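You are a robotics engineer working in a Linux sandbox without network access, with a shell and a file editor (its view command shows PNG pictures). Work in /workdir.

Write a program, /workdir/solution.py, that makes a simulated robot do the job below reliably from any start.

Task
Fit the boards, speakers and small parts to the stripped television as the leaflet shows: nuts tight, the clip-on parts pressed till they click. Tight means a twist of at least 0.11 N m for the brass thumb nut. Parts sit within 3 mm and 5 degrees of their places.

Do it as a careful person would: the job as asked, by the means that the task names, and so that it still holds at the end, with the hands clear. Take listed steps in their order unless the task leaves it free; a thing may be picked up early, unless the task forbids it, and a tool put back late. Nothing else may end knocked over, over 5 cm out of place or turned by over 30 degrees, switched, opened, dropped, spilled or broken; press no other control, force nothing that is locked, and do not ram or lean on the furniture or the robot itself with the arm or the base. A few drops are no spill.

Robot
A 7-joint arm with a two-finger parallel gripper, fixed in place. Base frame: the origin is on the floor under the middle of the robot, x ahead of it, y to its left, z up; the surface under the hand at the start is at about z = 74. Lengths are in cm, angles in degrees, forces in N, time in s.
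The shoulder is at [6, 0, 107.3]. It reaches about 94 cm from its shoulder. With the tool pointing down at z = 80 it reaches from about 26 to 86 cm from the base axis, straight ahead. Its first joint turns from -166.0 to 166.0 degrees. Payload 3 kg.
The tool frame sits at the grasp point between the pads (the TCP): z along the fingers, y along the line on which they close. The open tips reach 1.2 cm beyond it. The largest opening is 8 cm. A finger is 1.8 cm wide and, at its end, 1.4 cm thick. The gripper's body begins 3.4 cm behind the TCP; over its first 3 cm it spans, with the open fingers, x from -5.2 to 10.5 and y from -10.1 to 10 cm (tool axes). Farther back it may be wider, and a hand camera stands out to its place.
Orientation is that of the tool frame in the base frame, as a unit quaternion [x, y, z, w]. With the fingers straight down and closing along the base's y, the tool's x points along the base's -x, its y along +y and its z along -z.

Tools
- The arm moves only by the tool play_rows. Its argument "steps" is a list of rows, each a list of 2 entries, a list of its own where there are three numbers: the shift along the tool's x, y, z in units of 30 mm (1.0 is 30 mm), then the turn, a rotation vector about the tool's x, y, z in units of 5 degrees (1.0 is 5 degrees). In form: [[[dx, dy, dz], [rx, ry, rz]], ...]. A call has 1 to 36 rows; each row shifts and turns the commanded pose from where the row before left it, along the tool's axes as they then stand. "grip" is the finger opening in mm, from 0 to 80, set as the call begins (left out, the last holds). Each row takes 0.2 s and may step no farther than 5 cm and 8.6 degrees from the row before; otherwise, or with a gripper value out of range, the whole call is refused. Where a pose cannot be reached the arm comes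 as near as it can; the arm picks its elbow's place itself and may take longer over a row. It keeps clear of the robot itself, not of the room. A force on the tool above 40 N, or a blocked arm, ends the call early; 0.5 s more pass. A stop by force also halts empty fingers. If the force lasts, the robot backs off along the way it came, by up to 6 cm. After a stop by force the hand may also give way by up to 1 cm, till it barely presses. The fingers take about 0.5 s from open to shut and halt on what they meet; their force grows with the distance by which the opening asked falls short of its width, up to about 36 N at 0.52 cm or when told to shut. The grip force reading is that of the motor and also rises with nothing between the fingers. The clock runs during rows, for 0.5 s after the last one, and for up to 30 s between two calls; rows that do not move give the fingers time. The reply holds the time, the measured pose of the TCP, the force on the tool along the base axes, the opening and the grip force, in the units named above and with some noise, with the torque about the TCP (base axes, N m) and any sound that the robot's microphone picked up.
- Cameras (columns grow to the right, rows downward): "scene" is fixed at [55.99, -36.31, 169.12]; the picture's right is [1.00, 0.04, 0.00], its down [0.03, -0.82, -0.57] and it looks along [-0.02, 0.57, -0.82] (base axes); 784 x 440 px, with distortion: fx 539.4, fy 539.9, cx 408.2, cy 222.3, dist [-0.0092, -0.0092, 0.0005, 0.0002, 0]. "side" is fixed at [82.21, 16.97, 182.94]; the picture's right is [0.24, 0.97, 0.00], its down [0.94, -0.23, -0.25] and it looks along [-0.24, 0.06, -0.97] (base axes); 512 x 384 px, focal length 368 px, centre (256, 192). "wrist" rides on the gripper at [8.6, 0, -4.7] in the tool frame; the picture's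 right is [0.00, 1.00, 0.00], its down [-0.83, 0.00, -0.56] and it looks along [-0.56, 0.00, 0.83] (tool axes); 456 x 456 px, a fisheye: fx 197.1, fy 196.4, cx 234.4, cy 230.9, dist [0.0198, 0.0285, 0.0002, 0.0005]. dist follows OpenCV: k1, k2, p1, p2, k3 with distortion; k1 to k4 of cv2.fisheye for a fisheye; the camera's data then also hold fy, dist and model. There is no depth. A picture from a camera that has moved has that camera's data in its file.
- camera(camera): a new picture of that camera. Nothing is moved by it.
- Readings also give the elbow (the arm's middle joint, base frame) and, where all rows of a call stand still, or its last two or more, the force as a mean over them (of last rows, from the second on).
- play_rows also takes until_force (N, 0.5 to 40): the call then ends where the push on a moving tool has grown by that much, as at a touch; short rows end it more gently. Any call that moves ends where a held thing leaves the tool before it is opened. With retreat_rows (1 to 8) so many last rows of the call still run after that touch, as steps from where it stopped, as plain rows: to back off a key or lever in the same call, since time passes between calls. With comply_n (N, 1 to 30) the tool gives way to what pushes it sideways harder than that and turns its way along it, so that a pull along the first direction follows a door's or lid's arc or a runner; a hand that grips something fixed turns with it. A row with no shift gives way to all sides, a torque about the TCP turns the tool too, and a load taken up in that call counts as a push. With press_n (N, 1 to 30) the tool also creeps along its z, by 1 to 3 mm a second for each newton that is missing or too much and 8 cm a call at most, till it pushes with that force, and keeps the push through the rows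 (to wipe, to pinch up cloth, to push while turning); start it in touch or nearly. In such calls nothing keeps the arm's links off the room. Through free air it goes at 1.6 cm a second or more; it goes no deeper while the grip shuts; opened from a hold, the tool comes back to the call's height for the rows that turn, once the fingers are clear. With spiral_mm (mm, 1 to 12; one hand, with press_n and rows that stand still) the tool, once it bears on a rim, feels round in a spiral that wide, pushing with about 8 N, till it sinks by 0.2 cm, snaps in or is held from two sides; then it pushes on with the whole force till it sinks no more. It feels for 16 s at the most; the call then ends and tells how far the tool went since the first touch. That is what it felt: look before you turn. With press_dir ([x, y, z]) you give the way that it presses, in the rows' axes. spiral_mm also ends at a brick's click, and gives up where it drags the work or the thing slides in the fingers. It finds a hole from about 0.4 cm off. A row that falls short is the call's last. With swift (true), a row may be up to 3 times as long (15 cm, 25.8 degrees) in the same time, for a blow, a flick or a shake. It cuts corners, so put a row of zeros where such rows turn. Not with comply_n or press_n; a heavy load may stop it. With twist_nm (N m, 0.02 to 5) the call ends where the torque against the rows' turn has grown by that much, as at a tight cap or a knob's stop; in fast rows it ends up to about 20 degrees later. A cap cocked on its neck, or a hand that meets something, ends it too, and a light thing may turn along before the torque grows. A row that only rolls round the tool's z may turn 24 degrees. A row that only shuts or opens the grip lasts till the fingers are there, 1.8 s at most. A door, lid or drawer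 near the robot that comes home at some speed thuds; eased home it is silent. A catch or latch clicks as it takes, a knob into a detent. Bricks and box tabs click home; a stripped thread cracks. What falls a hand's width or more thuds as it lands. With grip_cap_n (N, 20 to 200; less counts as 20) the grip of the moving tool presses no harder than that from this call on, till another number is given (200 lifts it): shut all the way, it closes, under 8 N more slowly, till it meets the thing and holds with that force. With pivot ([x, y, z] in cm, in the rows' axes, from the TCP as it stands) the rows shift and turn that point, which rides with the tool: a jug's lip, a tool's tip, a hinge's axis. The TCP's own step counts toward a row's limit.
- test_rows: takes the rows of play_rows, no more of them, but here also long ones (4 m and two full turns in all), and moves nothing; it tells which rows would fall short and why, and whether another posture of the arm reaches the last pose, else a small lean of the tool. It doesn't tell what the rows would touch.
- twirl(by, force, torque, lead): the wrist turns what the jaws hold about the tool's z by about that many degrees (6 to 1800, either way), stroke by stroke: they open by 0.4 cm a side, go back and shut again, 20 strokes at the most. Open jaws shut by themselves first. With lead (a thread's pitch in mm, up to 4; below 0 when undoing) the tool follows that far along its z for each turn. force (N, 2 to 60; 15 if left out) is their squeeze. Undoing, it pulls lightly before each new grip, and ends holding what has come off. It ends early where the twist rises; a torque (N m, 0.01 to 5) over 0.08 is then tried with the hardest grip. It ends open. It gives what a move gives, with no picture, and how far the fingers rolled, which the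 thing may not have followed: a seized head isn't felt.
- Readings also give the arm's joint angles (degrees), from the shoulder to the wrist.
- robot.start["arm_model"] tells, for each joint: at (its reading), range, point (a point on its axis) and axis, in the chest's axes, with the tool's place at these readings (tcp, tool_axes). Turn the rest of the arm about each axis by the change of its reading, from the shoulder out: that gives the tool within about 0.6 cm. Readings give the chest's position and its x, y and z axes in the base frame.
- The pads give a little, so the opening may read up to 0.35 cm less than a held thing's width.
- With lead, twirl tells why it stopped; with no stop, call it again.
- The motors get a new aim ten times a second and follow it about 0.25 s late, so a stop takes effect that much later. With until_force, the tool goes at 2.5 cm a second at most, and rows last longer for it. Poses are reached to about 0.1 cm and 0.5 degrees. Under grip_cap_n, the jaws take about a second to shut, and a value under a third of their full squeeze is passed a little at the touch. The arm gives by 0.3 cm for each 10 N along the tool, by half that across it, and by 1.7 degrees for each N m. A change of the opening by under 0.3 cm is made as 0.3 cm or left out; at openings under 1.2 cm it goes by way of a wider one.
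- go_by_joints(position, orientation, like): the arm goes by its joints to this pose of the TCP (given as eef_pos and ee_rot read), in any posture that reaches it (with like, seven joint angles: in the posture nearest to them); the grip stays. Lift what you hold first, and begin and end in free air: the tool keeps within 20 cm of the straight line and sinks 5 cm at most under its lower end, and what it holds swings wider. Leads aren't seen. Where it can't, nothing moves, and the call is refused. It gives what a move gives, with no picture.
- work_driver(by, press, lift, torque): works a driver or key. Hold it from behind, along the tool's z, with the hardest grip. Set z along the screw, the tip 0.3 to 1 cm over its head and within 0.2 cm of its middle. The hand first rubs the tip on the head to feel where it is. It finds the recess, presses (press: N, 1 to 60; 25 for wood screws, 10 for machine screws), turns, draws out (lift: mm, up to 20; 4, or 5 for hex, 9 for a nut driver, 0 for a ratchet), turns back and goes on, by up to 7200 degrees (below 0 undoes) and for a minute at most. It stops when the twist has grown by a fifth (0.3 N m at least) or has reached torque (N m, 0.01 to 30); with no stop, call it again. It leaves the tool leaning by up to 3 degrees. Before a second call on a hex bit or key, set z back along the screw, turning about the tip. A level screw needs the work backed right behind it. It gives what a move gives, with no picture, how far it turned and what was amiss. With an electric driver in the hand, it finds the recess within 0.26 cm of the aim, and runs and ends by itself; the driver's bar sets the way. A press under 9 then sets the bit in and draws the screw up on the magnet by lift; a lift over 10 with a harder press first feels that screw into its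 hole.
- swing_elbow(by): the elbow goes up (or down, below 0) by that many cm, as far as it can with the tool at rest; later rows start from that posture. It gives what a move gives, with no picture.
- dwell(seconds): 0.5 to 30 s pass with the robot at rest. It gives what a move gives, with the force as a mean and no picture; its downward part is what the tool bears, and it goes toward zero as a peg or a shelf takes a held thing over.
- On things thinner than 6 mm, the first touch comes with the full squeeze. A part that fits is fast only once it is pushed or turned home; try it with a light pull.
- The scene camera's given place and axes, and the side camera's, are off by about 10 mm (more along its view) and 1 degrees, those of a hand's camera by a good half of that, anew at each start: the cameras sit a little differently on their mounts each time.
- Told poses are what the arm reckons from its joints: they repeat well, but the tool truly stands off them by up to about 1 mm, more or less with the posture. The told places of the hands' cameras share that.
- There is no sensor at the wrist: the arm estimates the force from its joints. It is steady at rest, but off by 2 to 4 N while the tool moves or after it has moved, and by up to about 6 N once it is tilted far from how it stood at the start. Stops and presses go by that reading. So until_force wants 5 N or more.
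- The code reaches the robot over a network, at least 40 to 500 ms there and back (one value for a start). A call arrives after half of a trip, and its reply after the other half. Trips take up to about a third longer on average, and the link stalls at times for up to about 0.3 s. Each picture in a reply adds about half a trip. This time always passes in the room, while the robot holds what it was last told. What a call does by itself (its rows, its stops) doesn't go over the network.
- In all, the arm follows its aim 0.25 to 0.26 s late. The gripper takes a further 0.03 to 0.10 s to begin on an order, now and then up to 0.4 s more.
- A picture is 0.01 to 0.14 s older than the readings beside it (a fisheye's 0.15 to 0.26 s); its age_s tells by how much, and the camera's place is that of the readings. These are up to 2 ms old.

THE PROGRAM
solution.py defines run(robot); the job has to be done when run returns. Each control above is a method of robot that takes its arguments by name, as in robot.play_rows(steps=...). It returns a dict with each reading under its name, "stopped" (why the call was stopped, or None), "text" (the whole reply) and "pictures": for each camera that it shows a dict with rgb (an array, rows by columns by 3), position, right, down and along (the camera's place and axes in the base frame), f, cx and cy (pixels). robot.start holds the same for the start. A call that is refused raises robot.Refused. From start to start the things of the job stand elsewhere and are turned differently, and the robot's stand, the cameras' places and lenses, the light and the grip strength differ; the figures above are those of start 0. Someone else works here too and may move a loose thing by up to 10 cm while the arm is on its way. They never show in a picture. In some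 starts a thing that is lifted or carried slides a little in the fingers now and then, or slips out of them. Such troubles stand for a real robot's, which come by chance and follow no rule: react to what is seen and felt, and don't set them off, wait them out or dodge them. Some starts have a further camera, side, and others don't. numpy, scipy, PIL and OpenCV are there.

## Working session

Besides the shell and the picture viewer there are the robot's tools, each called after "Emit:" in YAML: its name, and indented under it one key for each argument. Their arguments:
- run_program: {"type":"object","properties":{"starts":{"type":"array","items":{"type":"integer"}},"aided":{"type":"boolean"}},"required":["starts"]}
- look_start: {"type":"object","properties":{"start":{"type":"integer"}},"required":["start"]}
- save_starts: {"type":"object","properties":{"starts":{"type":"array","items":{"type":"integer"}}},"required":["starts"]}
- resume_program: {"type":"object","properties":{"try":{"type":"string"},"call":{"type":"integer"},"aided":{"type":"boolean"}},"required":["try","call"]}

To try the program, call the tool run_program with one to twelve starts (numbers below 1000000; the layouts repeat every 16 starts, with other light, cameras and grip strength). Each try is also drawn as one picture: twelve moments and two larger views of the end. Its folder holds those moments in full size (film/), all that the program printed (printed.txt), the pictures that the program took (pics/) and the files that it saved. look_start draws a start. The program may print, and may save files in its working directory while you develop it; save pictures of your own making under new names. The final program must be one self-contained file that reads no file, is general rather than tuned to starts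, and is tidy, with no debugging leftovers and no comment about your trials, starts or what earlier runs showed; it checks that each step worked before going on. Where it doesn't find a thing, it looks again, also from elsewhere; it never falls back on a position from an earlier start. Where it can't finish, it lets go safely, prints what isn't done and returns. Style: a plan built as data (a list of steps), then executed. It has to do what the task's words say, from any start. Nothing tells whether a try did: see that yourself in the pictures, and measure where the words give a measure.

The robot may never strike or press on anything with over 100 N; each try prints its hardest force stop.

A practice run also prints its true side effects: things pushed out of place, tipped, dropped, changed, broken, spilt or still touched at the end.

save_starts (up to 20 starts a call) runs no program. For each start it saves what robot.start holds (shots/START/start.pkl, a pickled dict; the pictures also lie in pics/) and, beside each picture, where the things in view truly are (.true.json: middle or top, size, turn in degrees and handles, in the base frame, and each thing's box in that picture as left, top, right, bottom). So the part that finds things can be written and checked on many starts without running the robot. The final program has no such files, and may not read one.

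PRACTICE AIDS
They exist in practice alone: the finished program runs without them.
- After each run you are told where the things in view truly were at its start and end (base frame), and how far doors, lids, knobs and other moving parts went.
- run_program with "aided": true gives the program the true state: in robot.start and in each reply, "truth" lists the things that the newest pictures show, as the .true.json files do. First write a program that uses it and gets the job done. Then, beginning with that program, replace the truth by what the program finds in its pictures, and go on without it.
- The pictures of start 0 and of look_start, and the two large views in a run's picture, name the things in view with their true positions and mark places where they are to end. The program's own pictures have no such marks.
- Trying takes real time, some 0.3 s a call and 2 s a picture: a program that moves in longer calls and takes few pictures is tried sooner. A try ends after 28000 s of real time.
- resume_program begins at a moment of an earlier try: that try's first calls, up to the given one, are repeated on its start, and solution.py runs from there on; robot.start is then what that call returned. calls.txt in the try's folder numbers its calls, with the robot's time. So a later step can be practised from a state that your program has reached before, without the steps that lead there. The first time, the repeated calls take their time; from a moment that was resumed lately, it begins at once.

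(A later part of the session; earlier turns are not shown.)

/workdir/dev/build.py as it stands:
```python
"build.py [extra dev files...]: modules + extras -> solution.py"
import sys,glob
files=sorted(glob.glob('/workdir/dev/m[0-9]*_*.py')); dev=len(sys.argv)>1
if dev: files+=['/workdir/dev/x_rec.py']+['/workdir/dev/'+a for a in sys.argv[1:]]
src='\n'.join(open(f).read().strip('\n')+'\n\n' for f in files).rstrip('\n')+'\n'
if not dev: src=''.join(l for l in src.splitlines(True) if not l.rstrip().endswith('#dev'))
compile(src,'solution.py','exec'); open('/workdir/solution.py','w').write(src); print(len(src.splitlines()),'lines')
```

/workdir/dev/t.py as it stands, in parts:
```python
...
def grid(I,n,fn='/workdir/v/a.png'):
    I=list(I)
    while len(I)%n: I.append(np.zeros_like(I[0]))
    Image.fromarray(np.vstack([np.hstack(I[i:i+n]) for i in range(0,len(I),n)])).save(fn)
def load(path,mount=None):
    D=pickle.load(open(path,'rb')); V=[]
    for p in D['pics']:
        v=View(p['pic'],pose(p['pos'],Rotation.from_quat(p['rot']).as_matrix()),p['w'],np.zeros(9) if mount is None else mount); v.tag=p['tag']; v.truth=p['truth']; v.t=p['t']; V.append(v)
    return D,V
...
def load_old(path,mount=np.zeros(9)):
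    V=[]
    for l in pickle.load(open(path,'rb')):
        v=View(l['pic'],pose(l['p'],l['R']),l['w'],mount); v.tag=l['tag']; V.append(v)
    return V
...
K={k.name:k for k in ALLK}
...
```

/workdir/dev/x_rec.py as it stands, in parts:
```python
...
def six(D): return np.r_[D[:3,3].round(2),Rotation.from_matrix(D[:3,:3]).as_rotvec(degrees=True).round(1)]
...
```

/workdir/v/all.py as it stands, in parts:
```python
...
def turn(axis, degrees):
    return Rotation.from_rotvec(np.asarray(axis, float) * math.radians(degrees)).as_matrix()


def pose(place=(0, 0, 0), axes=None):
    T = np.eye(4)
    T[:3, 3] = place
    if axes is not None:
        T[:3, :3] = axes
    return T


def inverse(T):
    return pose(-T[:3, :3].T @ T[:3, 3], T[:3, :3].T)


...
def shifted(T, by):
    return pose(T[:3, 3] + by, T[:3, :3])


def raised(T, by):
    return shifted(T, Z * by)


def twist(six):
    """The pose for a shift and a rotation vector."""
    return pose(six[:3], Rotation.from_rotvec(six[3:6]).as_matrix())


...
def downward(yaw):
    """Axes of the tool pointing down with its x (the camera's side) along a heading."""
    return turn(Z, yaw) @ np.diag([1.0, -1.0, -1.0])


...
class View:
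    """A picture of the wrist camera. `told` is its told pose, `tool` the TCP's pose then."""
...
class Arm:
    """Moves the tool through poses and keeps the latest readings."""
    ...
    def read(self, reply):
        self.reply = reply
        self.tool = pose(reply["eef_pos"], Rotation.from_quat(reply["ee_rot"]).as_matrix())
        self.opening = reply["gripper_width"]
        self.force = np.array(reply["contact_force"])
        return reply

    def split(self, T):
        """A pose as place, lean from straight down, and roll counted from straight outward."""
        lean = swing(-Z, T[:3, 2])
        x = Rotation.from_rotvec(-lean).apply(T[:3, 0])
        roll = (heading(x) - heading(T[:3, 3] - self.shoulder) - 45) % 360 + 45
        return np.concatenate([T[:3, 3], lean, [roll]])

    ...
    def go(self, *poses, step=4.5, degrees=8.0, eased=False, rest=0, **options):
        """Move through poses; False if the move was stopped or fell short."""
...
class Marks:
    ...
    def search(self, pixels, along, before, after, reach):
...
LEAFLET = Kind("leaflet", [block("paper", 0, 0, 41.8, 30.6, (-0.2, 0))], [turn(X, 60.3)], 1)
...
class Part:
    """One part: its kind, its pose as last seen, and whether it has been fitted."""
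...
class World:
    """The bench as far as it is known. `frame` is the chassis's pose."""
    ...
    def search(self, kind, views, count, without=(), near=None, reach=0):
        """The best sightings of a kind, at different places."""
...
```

```bash
cd /workdir; cat >> dev/t.py <<'EOF'
def log(*a): pass
def err(*a): return ''
class Run:
    "a recorded try: R.view(n) is the picture of call n, R.world(n) the program's world then"
    def __init__(s,name):
        s.path='/workdir/runs/'+name; s.D=pickle.load(open(s.path+'/log.pkl','rb')); s.P={p['n']:p for p in s.D['pics']}
        s.files=dict(zip(s.P,sorted(glob.glob(s.path+'/pics/*_wrist.png'),key=lambda f:int(f.split('/')[-1].split('_')[0]))[1:]))
    def view(s,n):
        n=max(k for k in s.P if k<=n); p=s.P[n]
        v=View(dict(p['pic'],rgb=np.array(Image.open(s.files[n]).convert('RGB'))),pose(p['pos'],Rotation.from_quat(p['rot']).as_matrix()),p['w'],s.D['mount']); v.truth=p['truth']; v.tag=p['tag']; v.state=p['state']; v.n=n; return v
    def world(s,n):
        st=s.P[max(k for k in s.P if k<=n)]['state']; W=World(st.get('frame',s.D['TV'])); W.fixed.append((LEAFLET.solid,s.D['leaf']))
        for name,T,f in st['parts']: W.parts.append(Part(K[name],T)); W.parts[-1].fitted=f
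        return W
    def text(s,n): return [r for r in s.D['replies'] if r[0]==n][0]
EOF
python - <<'EOF'
exec(open('/workdir/dev/t.py').read())
V=load_old('/workdir/runs/004_start0/log.pkl')
print(len(V),[v.tag for v in V])
I=[cv2.resize(v.rgb,None,fx=.7,fy=.7,interpolation=cv2.INTER_AREA) for v in V]
grid(I,4)
EOF
```

```text
35 ['high-30', 'high0', 'high30', 'cal135', 'cal180', 'cal225', 'cal270', 'cal315', 'tv-17_-11', 'tv-8.5_-11', 'tv0_-11', 'tv8.5_-11', 'tv17_-11', 'tv17_-3', 'tv8.5_-3', 'tv0_-3', 'tv-8.5_-3', 'tv-17_-3', 'tv-17_3', 'tv-8.5_3', 'tv0_3', 'tv8.5_3', 'tv17_3', 'leaf00', 'leaf01', 'leaf02', 'leaf03', 'leaf13', 'leaf12', 'leaf11', 'leaf10', 'leaf20', 'leaf21', 'leaf22', 'leaf23']
```

View /workdir/v/a.png

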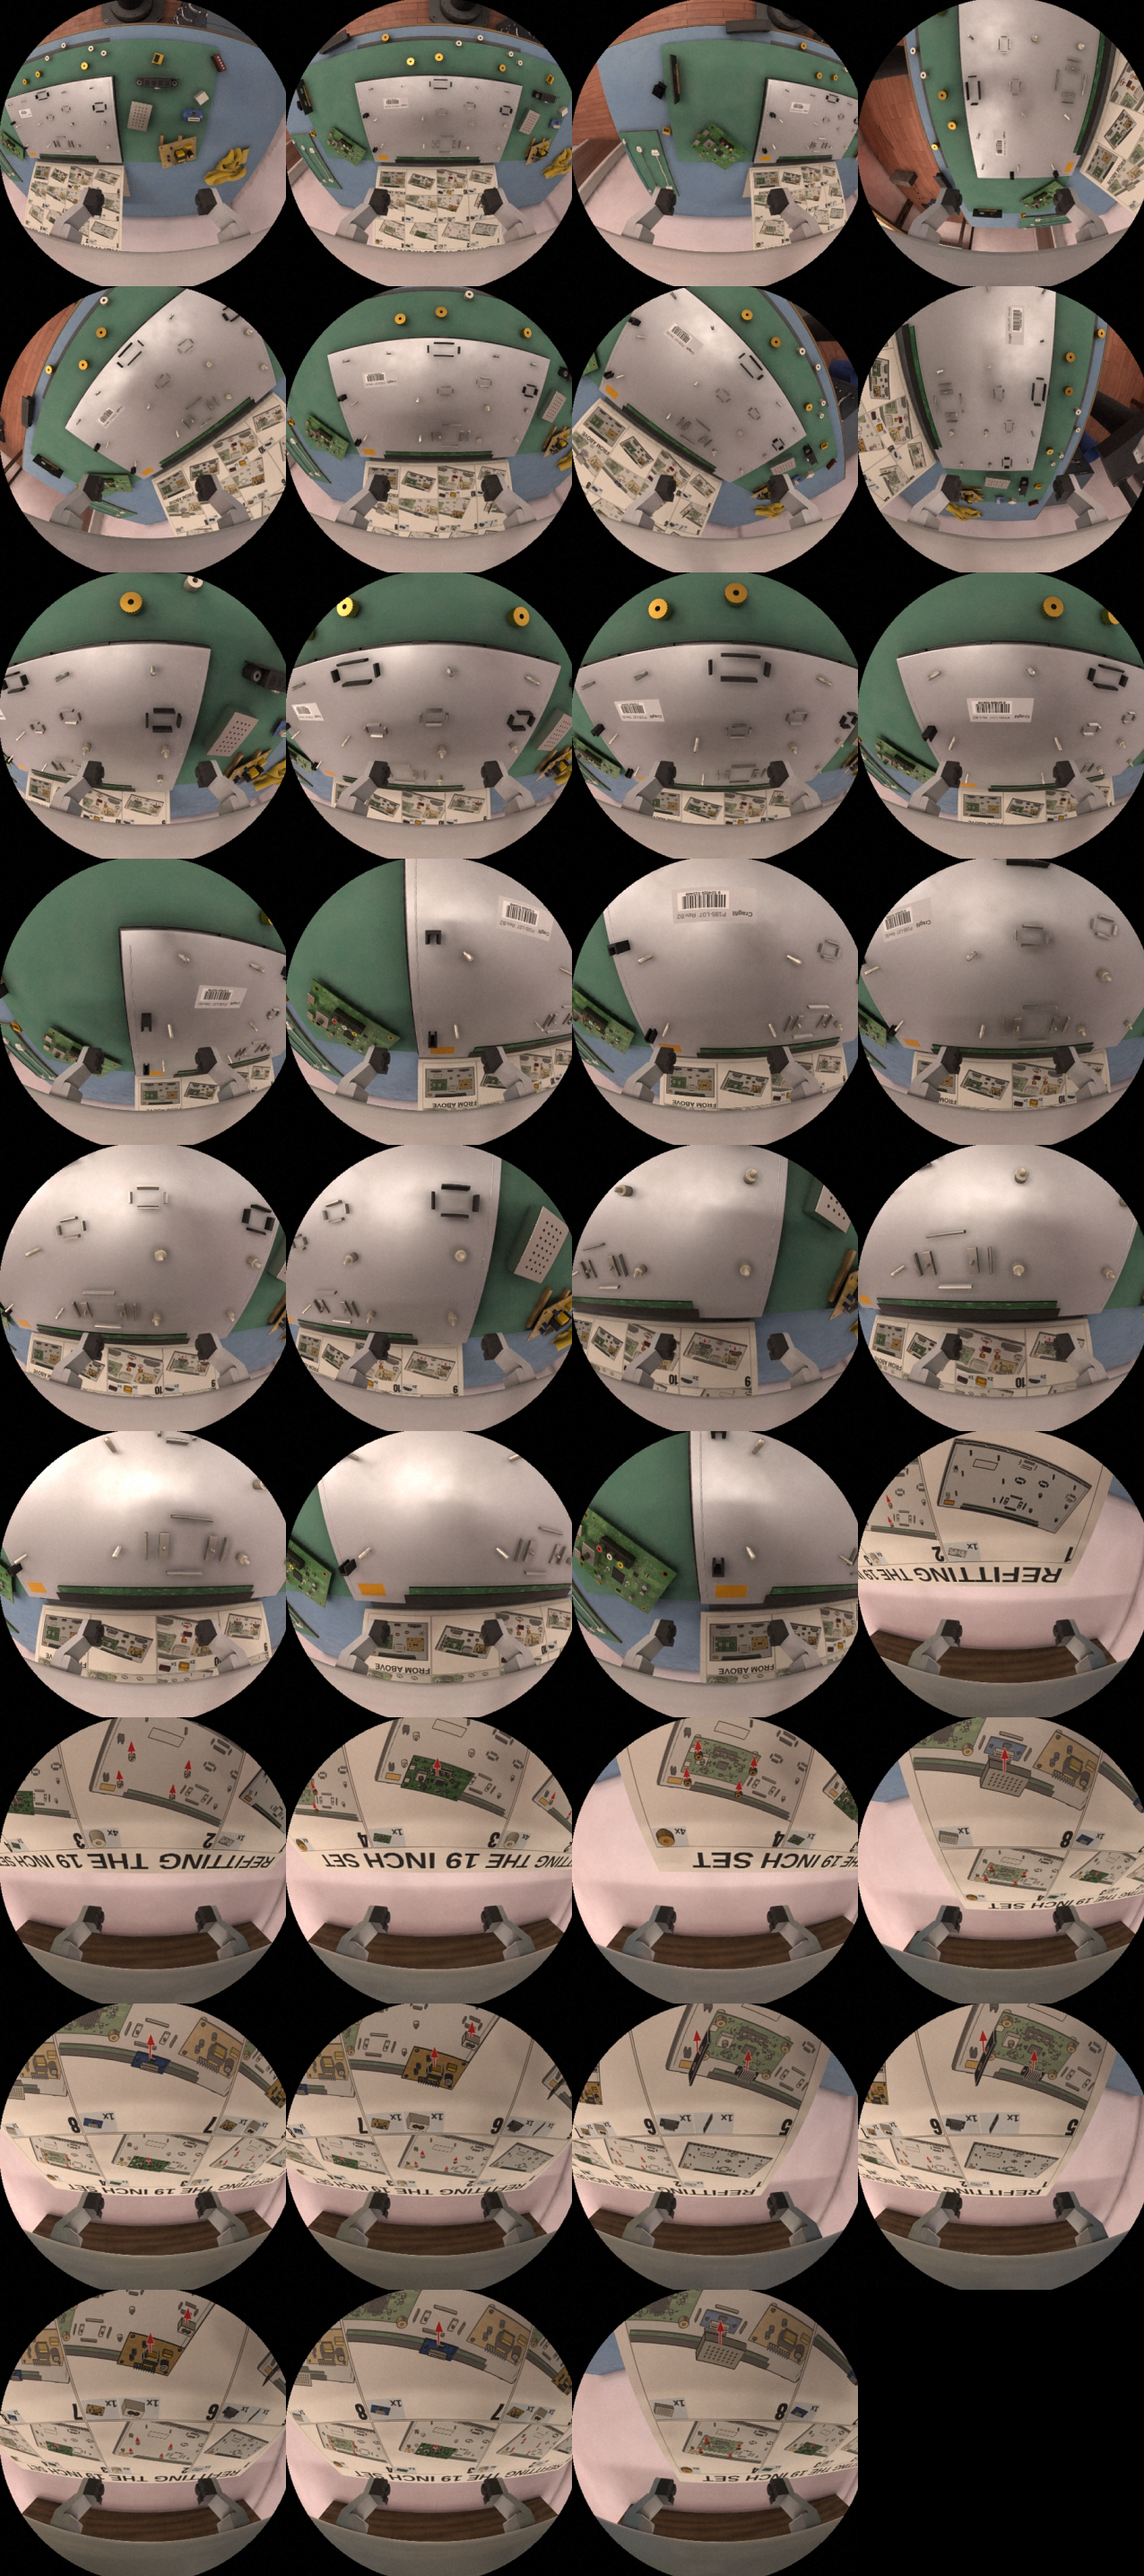

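```bash
cd /workdir; cat > dev/e11.py <<'EOF'
def run(robot):
    arm=Arm(robot)
    def e(goal): return six(inverse(goal)@arm.tool)
    def show(n,goal):
        D=Rotation.from_matrix(arm.tool[:3,:3]@goal[:3,:3].T).as_rotvec(degrees=True)
        print(f'{n:10s}',(arm.tool[:3,3]-goal[:3,3]).round(2),D.round(2),arm.force.round(1))
    for p,yaw in (((55,0,92),180),((42,25,92),100),((60,35,92),300)):
        goal=pose(p,downward(yaw))
        arm.go(raised(goal,3),eased=True,rest=0); arm.go(goal,rest=6); show('arrive',goal)
        arm.go(rest=8); show('wait',goal)
        for k in range(2):
            arm.aim=arm.tool.copy(); arm.go(goal,rest=3); show('correct',goal)
        for k in range(2):
            goal=raised(goal,-.8); arm.go(goal,step=.12,until_force=6); show('down',goal)
        arm.go(rest=4); show('rest',goal)
        for d in ((.05,0,0),(0,.05,0),(-.05,0,0)):
            goal=shifted(goal,d); arm.go(goal,rest=2); show('nudge',goal)
        if yaw==180:
            for k in range(4):
                arm.read(robot.play_rows(steps=[[[0,0,0],[0,0,(4.5 if k in (0,3) else -4.5)]]]*6)); show('roll',goal); print(arm.reply['t'],arm.reply['joint angles'],arm.reply['moment'])
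            print(arm.reply['text'])
EOF
python dev/build.py e11.py
```

```text
1639 lines
```

Emit:
run_program:
  starts: [1]
  aided: true

```text
start 1: the program ran to its end; ended at 71 s after 38 calls; force stops 0; side effects: none; picture: runs/015_start1/film.png
truly, at the start (base frame, cm): nylon spacer middle [38.1, 18.3, 74.6], turned -81.0 degrees; nylon spacer middle [45.6, 21.6, 75.4], turned 172.0 degrees; nylon spacer middle [38.9, -10.2, 74.6], turned -150.0 degrees; nylon spacer middle [44.6, -7.9, 75.4], turned 156.0 degrees; green main board middle [72.2, -33.4, 76.5], turned -169.0 degrees; blue timing board middle [57.2, 43.0, 76.3], turned -90.0 degrees; brass thumb nut middle [38.9, 10.5, 74.7], turned -133.0 degrees; brass thumb nut middle [41.3, 2.9, 75.5], turned 47.0 degrees; brass thumb nut middle [37.9, -15.6, 74.7], turned -22.0 degrees; brass thumb nut middle [42.7, -13.2, 75.5], turned 84.0 degrees; black heat sink middle [56.0, -31.8, 75.6], turned 79.0 degrees; brown supply board middle [67.1, 42.7, 76.8], turned -172.0 degrees; tin shield middle [65.2, 29.3, 75.8], turned 157.0 degrees; small speaker middle [53.0, 33.5, 76.0], turned -94.0 degrees; small speaker middle [39.0, -31.9, 75.9], turned -113.0 degrees; white mains inlet middle [46.8, 32.2, 75.7], turned 151.0 degrees
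truly, at the end (base frame, cm): nylon spacer middle [38.1, 18.3, 74.6], turned -81.0 degrees; nylon spacer middle [45.6, 21.6, 75.4], turned 172.0 degrees; nylon spacer middle [38.9, -10.2, 74.6], turned -150.0 degrees; nylon spacer middle [44.6, -7.9, 75.4], turned 156.0 degrees; green main board middle [72.2, -33.4, 76.5], turned -169.0 degrees; blue timing board middle [57.2, 43.0, 76.3], turned -90.0 degrees; brass thumb nut middle [38.9, 10.5, 74.7], turned -133.0 degrees; brass thumb nut middle [41.3, 2.9, 75.5], turned 47.0 degrees; brass thumb nut middle [37.9, -15.6, 74.7], turned -22.0 degrees; brass thumb nut middle [42.7, -13.2, 75.5], turned 84.0 degrees; black heat sink middle [56.0, -31.8, 75.6], turned 79.0 degrees; brown supply board middle [67.1, 42.7, 76.8], turned -172.0 degrees; tin shield middle [65.2, 29.3, 75.8], turned 157.0 degrees; small speaker middle [53.0, 33.5, 76.0], turned -94.0 degrees; small speaker middle [39.0, -31.9, 75.9], turned -113.0 degrees; white mains inlet middle [46.8, 32.2, 75.7], turned 151.0 degrees
  1. ]
nudge      [-0.14 -0.05  0.11] [ 0.23 -0.34 -0.46] [-0.7 -1.4  1. ]
nudge      [-0.07  0.02  0.11] [ 0.23 -0.34 -0.46] [-1.2 -1.9  1. ]
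nudge      [-0.01  0.02  0.11] [ 0.23 -0.34 -0.46] [-1.1 -1.7  1. ]
roll       [-0.06 -0.01  0.1 ] [   0.29    0.44 -135.08] [-1.1 -2.  -0.4]
21.6 [68.0, 15.2, -66.6, 138.4, 23.8, 37.7, 118.1] [0.26, -0.1, -0.03]
roll       [-0.06  0.01  0.13] [ 0.34 -0.11  0.34] [-2.7 -1.5 -1.1]
23.4 [43.7, 7.8, -43.1, 139.2, 9.9, 35.4, -7.4] [0.17, -0.23, -0.1]
roll       [-0.07  0.05  0.11] [ -0.29  -0.29 135.33] [-2.3 -0.7  1.6]
25.2 [31.1, 6.5, -30.6, 139.5, 6.1, 34.7, -139.6] [0.14, -0.18, -0.08]
roll       [-0.04 -0.03  0.12] [ 0.23 -0.23 -0.69] [-1.6 -1.8  1.2]
26.9 [44.5, 7.9, -43.8, 139.3, 9.9, 35.2, -6.4] [0.16, -0.15, 0.05]
t: 26.9
eef_pos: [54.96, 0.02, 90.52]
ee_rot: [0.006, 1.0, 0.002, 0.002]
contact_force: [-1.6, -1.8, 1.2]
moment: [0.16, -0.15, 0.05]
gripper_width: 8.0
finger_force: 0.1
joint angles: [44.5, 7.9, -43.8, 139.3, 9.9, 35.2, -6.4]
elbow: [17.31, 3.09, 137.81]
joints allow a turn about the tool's z of: [160.0, -200.0]
chest position: [-0.01, 0.01, 107.31]
chest axes: [[1.0, 0.0, 0.0], [0.0, 1.0, 0.0], [0.0, 0.0, 1.0]]
arrive     [0.03 0.03 0.17] [-0.06 -0.25 -0.18] [-3.  -0.2 -1.1]
wait       [0.03 0.03 0.17] [-0.06 -0.25 -0.18] [-3.  -0.2 -1.2]
correct    [-0.02 -0.03 -0.05] [-0.06 -0.25 -0.18] [-2.  -1.6 -0.2]
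correct    [ 0.05  0.02 -0.04] [ 0.22  0.26 -0.18] [ 0.6 -0.2  0.7]
down       [0.04 0.03 0.05] [ 0.22  0.26 -0.18] [-1.2 -0.5 -0.7]
down       [0.05 0.02 0.13] [ 0.22  0.26 -0.18] [-2.6 -2.4 -0.3]
rest       [0.05 0.03 0.14] [ 0.22  0.26 -0.18] [-2.5 -2.3 -0.3]
nudge      [0.01 0.02 0.14] [ 0.22  0.26 -0.18] [-2.6 -2.5 -0.5]
nudge      [0.04 0.   0.09] [ 0.22  0.26 -0.18] [-1.2 -2.4  0.9]
nudge      [0.   0.05 0.08] [ 0.22  0.26 -0.18] [-0.8 -2.6  1.7]
arrive     [0.03 0.06 0.1 ] [0.23 0.4  0.16] [-1.8 -1.8  1.5]
wait       [0.03 0.06 0.1 ] [0.23 0.4  0.16] [-1.8 -2.   1.2]
correct    [-0.05  0.   -0.03] [-0.1   0.06  0.25] [-2.7 -3.  -0.5]
correct    [ 0.02 -0.07 -0.03] [-0.1   0.06 -0.26] [-1.9 -1.6  0. ]
down       [0.07 0.   0.06] [-0.1   0.06 -0.26] [-3.7 -1.7  0.9]
down       [0.09 0.01 0.1 ] [-0.1   0.06 -0.26] [-1.4  0.2  1.4]
rest       [0.09 0.01 0.11] [-0.1   0.06 -0.26] [-1.2 -0.2  1.4]
nudge      [0.04 0.01 0.1 ] [-0.1   0.06 -0.26] [-1.2  0.   1.3]
nudge      [ 0.04 -0.04  0.11] [-0.1   0.06 -0.26] [-1.3 -0.2  1.5]
nudge      [ 0.09 -0.04  0.1 ] [-0.1   0.06 -0.26] [-1.3  0.   1.4]
```

```bash
cd /workdir; cat > dev/rp.py <<'EOF'
"rp.py run from to : compact replies"
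import pickle,re,sys
D=pickle.load(open(f'/workdir/runs/{sys.argv[1]}/log.pkl','rb'))
for a in sys.argv[2:]:
    lo,hi=(list(map(int,a.split('-')))*2)[:2]
    for n,name,kw,k,t in D['replies']:
        if lo<=n<=hi:
            g=lambda key:(re.search('^'+key+r'[^:]*: (.*)',t,re.M) or [0,''])[1]
            print(n,name[:5],k,{a:b for a,b in kw.items() if a!='press_dir'},g('eef_pos'),'F',g('contact_force'),'M',g('moment'),'w',g('gripper_width'),g('finger_force'),g('stopped')[:60],g('heard'),('q'+g('joint angles')) if '-q' in sys.argv[0:1] or 'limit' in t else '')
    print()
EOF
python dev/rp.py 014_start3 429-434; python dev/rp.py 014_start5 310-313 373-376 412-415 505-508; python dev/rp.py 014_start1 563-569; python dev/lg.py 014_start5 9 9 | tail -22
```

```text
429 play_ 2 {} [21.85, 55.3, 78.84] F [-0.5, 0.5, 2.0] M [0.0, -0.14, 0.1] w 3.74 0.1   
430 play_ 9 {'until_force': 7} [21.81, 55.35, 76.38] F [-0.2, -0.1, 2.3] M [0.06, -0.16, 0.19] w 3.74 0.0   
431 play_ 5 {'grip': 0} [21.81, 55.34, 76.38] F [-1.0, 0.1, 1.8] M [-0.01, -0.22, 0.16] w 2.57 32.9   
432 play_ 4 {} [21.86, 55.31, 78.83] F [-0.5, 0.5, 1.1] M [0.07, -0.22, -0.02] w 0.0 23.4 the held thing left the tool; the commanded pose is now the   
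433 play_ 3 {'grip': 80} [21.86, 55.31, 78.82] F [-0.6, 0.4, 1.2] M [0.08, -0.23, -0.01] w 7.99 0.1   
434 play_ 2 {} [21.87, 55.26, 83.89] F [-0.1, 1.0, 0.3] M [-0.14, -0.17, -0.06] w 7.99 0.1   

310 play_ 18 {'swift': True, 'grip': 80} [67.66, 30.13, 84.16] F [0.3, -0.7, -1.1] M [0.02, 0.13, 0.05] w 7.98 0.1   
312 play_ 11 {'swift': True, 'grip': 80} [69.64, 22.82, 79.48] F [0.8, 0.3, 2.5] M [-0.04, 0.13, 0.04] w 7.98 0.1 the force on the tool passed its limit at 40 N (the readings  q[-7.9, 50.4, 32.0, 93.8, -34.2, 46.7, -130.5]
313 play_ 2 {} [69.57, 22.87, 84.41] F [1.2, -0.5, -0.8] M [0.09, 0.19, -0.03] w 7.98 0.1   

373 play_ 5 {'grip': 0} [21.03, 67.65, 77.45] F [1.5, -0.4, 1.3] M [0.03, 0.05, 0.04] w 0.81 38.5   
374 play_ 4 {} [21.02, 67.63, 79.94] F [0.8, 0.5, -0.8] M [-0.11, 0.22, -0.09] w 0.81 38.5   
375 play_ 23 {} [21.44, 67.41, 80.86] F [-0.1, 0.8, -0.7] M [-0.19, 0.08, -0.06] w 0.0 30.7 the held thing left the tool; the commanded pose is now the   
376 play_ 3 {'grip': 80} [21.43, 67.4, 80.85] F [-0.4, 0.6, -0.8] M [-0.15, 0.04, -0.03] w 8.0 0.0   

412 play_ 9 {'until_force': 7} [29.48, 53.31, 76.14] F [0.7, 0.5, 1.4] M [-0.16, 0.13, 0.01] w 3.83 0.0   
413 play_ 5 {'grip': 0} [29.5, 53.32, 76.18] F [1.7, 0.3, 0.4] M [-0.17, 0.26, -0.04] w 2.57 38.3   
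414 play_ 4 {} [29.5, 53.33, 78.65] F [1.7, 0.5, 0.5] M [-0.08, 0.14, -0.05] w 0.0 28.1 the held thing left the tool; the commanded pose is now the   
415 play_ 3 {'grip': 80} [29.51, 53.33, 78.65] F [1.9, 0.4, 0.2] M [-0.11, 0.14, -0.06] w 8.0 0.0   

505 play_ 16 {'swift': True, 'grip': 80} [76.62, 33.54, 80.03] F [0.9, 0.0, -0.3] M [-0.08, 0.17, 0.18] w 7.96 0.0   
507 play_ 22 {'swift': True, 'grip': 80} [72.87, 30.45, 80.79] F [1.4, -0.2, 2.2] M [-0.04, 0.24, 0.15] w 7.96 0.1 the force on the tool passed its limit at 40 N (the readings  q[13.0, 53.8, 15.4, 77.5, -15.9, 50.9, -172.1]
508 play_ 2 {} [72.95, 30.44, 85.7] F [2.5, 0.0, 0.1] M [-0.1, 0.35, -0.08] w 7.96 0.0   

563 play_ 2 {} [55.81, 3.57, 79.08] F [-3.3, -1.7, 0.8] M [0.22, -0.24, 0.21] w 2.14 39.0   
564 play_ 11 {'until_force': 6} [55.82, 3.6, 78.58] F [-1.1, -1.1, 3.1] M [0.23, -0.01, 0.25] w 2.14 39.1 the force on the tool changed by as much as was asked; the c  
565 play_ 10 {'press_n': 10, 'spiral_mm': 3} [55.51, 3.48, 78.2] F [-1.3, -3.0, 1.3] M [0.4, -0.14, 0.15] w 2.14 38.6 it sank and bears again, or is held from two sides; the comm  
566 play_ 10 {'press_n': 20} [55.53, 3.48, 78.2] F [-1.8, -3.6, 1.7] M [0.43, -0.18, 0.08] w 2.14 38.8 the force on the tool passed its limit at 40 N (the readings  q[44.1, 31.1, -34.4, 134.2, 44.1, 24.9, -27.0]
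567 play_ 10 {'press_n': 30} [55.59, 3.51, 78.13] F [-11.3, -2.1, 29.2] M [0.15, -0.02, 0.11] w 2.14 38.5  snap 
568 play_ 4 {'grip': np.float64(29.800000000000004)} [55.57, 3.48, 78.2] F [-2.5, -2.3, -1.8] M [0.33, -0.15, 0.24] w 2.94 0.1  pop 
569 play_ 4 {} [55.48, 3.46, 79.96] F [-2.6, -3.2, -0.6] M [0.44, -0.16, 0.01] w 2.94 0.0   

# 014_start5
256 862 == 9 socket plate 1253
262 874 identify socket plate .26/0.09/0.26 t21
272 894 identify socket plate .55/0.14/0.55 t15
292 934 identify socket plate 1.36/0.70/1.36 t1
294 941 pick axX o1.6 G[0 0 2.8] sl0 tilt1 c-.12 share .78 moved [-.01 .03 -.01]
297 947 shut .35 for .4 [1.3 .5 1.4] 39.0
300 952 hover held .83 [-.18 -.07 -.03 -.1 .3 .1] tv .05 [-.04 -.06 -.08] t1
302 956 down [-.02 -.07 1.4] F[1. 0 2.] w0.35 stop 11
303 963 press 10 sp [-.75 -.52 1.27] F[3. -1. 8.] w0.35 {went [-.7, -.47, -.08]}
304 980 press 20 sp [-.68 -.54 1.09] F[-2. 0 9.] w0.36 {went [.06, -.01, -.16]}
305 997 press 30 sp [-.58 -1.46 .71] F[2. 1. 6.] w0.36 {went [.11, -.92, -.38]}
311 1007 check .61 [.62 -1.35 .71] [1.89 9.62] t10
```

```bash
cd /workdir; cat > dev/e11.py <<'EOF'
def run(robot):
    arm=Arm(robot); print(robot.start['arm_model']['range'][6]); R={}
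    for p,yaw in (((55,0,92),180),((42,25,92),100),((60,35,92),300),((65,-10,92),230),((50,45,92),200),((45,10,92),270)):
      for gain,n,d in ((1,4,.25),(.6,4,.25),(.6,6,.2),(1,2,.5)):
        goal=pose(p,downward(yaw)); arm.aim=arm.tool.copy()
        arm.go(shifted(goal,(np.random.uniform(-3,3),np.random.uniform(-3,3),3))@pose(axes=turn(Z,np.random.uniform(-20,20))),eased=True,rest=0); arm.go(goal,rest=4)
        for k in range(n):
            D=inverse(goal)@arm.tool; arm.aim=goal@twist(gain*np.r_[D[:3,3],Rotation.from_matrix(D[:3,:3]).as_rotvec()])
            goal=raised(goal,-d); arm.go(goal)
        a=six(inverse(goal)@arm.tool)
        goal=raised(goal,-.5); arm.go(goal,step=.12,until_force=6)
        R.setdefault((gain,n,d),[]).append(np.r_[a,six(inverse(goal)@arm.tool)])
    for k,v in R.items(): print(k,np.sqrt(np.mean(np.square(v),0)).round(3).tolist())
EOF
python dev/build.py e11.py
```

```text
1631 lines
```

Emit:
run_program:
  starts: [1]
  aided: true

```text
start 1: the program ran to its end; ended at 205 s after 169 calls; force stops 0; side effects: none; picture: runs/016_start1/film.png
truly, at the start (base frame, cm): nylon spacer middle [38.1, 18.3, 74.6], turned -81.0 degrees; nylon spacer middle [45.6, 21.6, 75.4], turned 172.0 degrees; nylon spacer middle [38.9, -10.2, 74.6], turned -150.0 degrees; nylon spacer middle [44.6, -7.9, 75.4], turned 156.0 degrees; green main board middle [72.2, -33.4, 76.5], turned -169.0 degrees; blue timing board middle [57.2, 43.0, 76.3], turned -90.0 degrees; brass thumb nut middle [38.9, 10.5, 74.7], turned -133.0 degrees; brass thumb nut middle [41.3, 2.9, 75.5], turned 47.0 degrees; brass thumb nut middle [37.9, -15.6, 74.7], turned -22.0 degrees; brass thumb nut middle [42.7, -13.2, 75.5], turned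 84.0 degrees; black heat sink middle [56.0, -31.8, 75.6], turned 79.0 degrees; brown supply board middle [67.1, 42.7, 76.8], turned -172.0 degrees; tin shield middle [65.2, 29.3, 75.8], turned 157.0 degrees; small speaker middle [53.0, 33.5, 76.0], turned -94.0 degrees; small speaker middle [39.0, -31.9, 75.9], turned -113.0 degrees; white mains inlet middle [46.8, 32.2, 75.7], turned 151.0 degrees
truly, at the end (base frame, cm): nylon spacer middle [38.1, 18.3, 74.6], turned -81.0 degrees; nylon spacer middle [45.6, 21.6, 75.4], turned 172.0 degrees; nylon spacer middle [38.9, -10.2, 74.6], turned -150.0 degrees; nylon spacer middle [44.6, -7.9, 75.4], turned 156.0 degrees; green main board middle [72.2, -33.4, 76.5], turned -169.0 degrees; blue timing board middle [57.2, 43.0, 76.3], turned -90.0 degrees; brass thumb nut middle [38.9, 10.5, 74.7], turned -133.0 degrees; brass thumb nut middle [41.3, 2.9, 75.5], turned 47.0 degrees; brass thumb nut middle [37.9, -15.6, 74.7], turned -22.0 degrees; brass thumb nut middle [42.7, -13.2, 75.5], turned 84.0 degrees; black heat sink middle [56.0, -31.8, 75.6], turned 79.0 degrees; brown supply board middle [67.1, 42.7, 76.8], turned -172.0 degrees; tin shield middle [65.2, 29.3, 75.8], turned 157.0 degrees; small speaker middle [53.0, 33.5, 76.0], turned -94.0 degrees; small speaker middle [39.0, -31.9, 75.9], turned -113.0 degrees; white mains inlet middle [46.8, 32.2, 75.7], turned 151.0 degrees
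[-209.0, 119.0]
(1, 4, 0.25) [0.033, 0.047, 0.038, 0.129, 0.2, 0.183, 0.046, 0.046, 0.016, 0.129, 0.212, 0.183]
(0.6, 4, 0.25) [0.04, 0.035, 0.031, 0.252, 0.183, 0.168, 0.049, 0.025, 0.029, 0.242, 0.173, 0.163]
(0.6, 6, 0.2) [0.04, 0.023, 0.025, 0.22, 0.292, 0.135, 0.044, 0.033, 0.021, 0.22, 0.294, 0.135]
(1, 2, 0.5) [0.038, 0.021, 0.048, 0.277, 0.135, 0.191, 0.07, 0.026, 0.034, 0.289, 0.178, 0.173]
```

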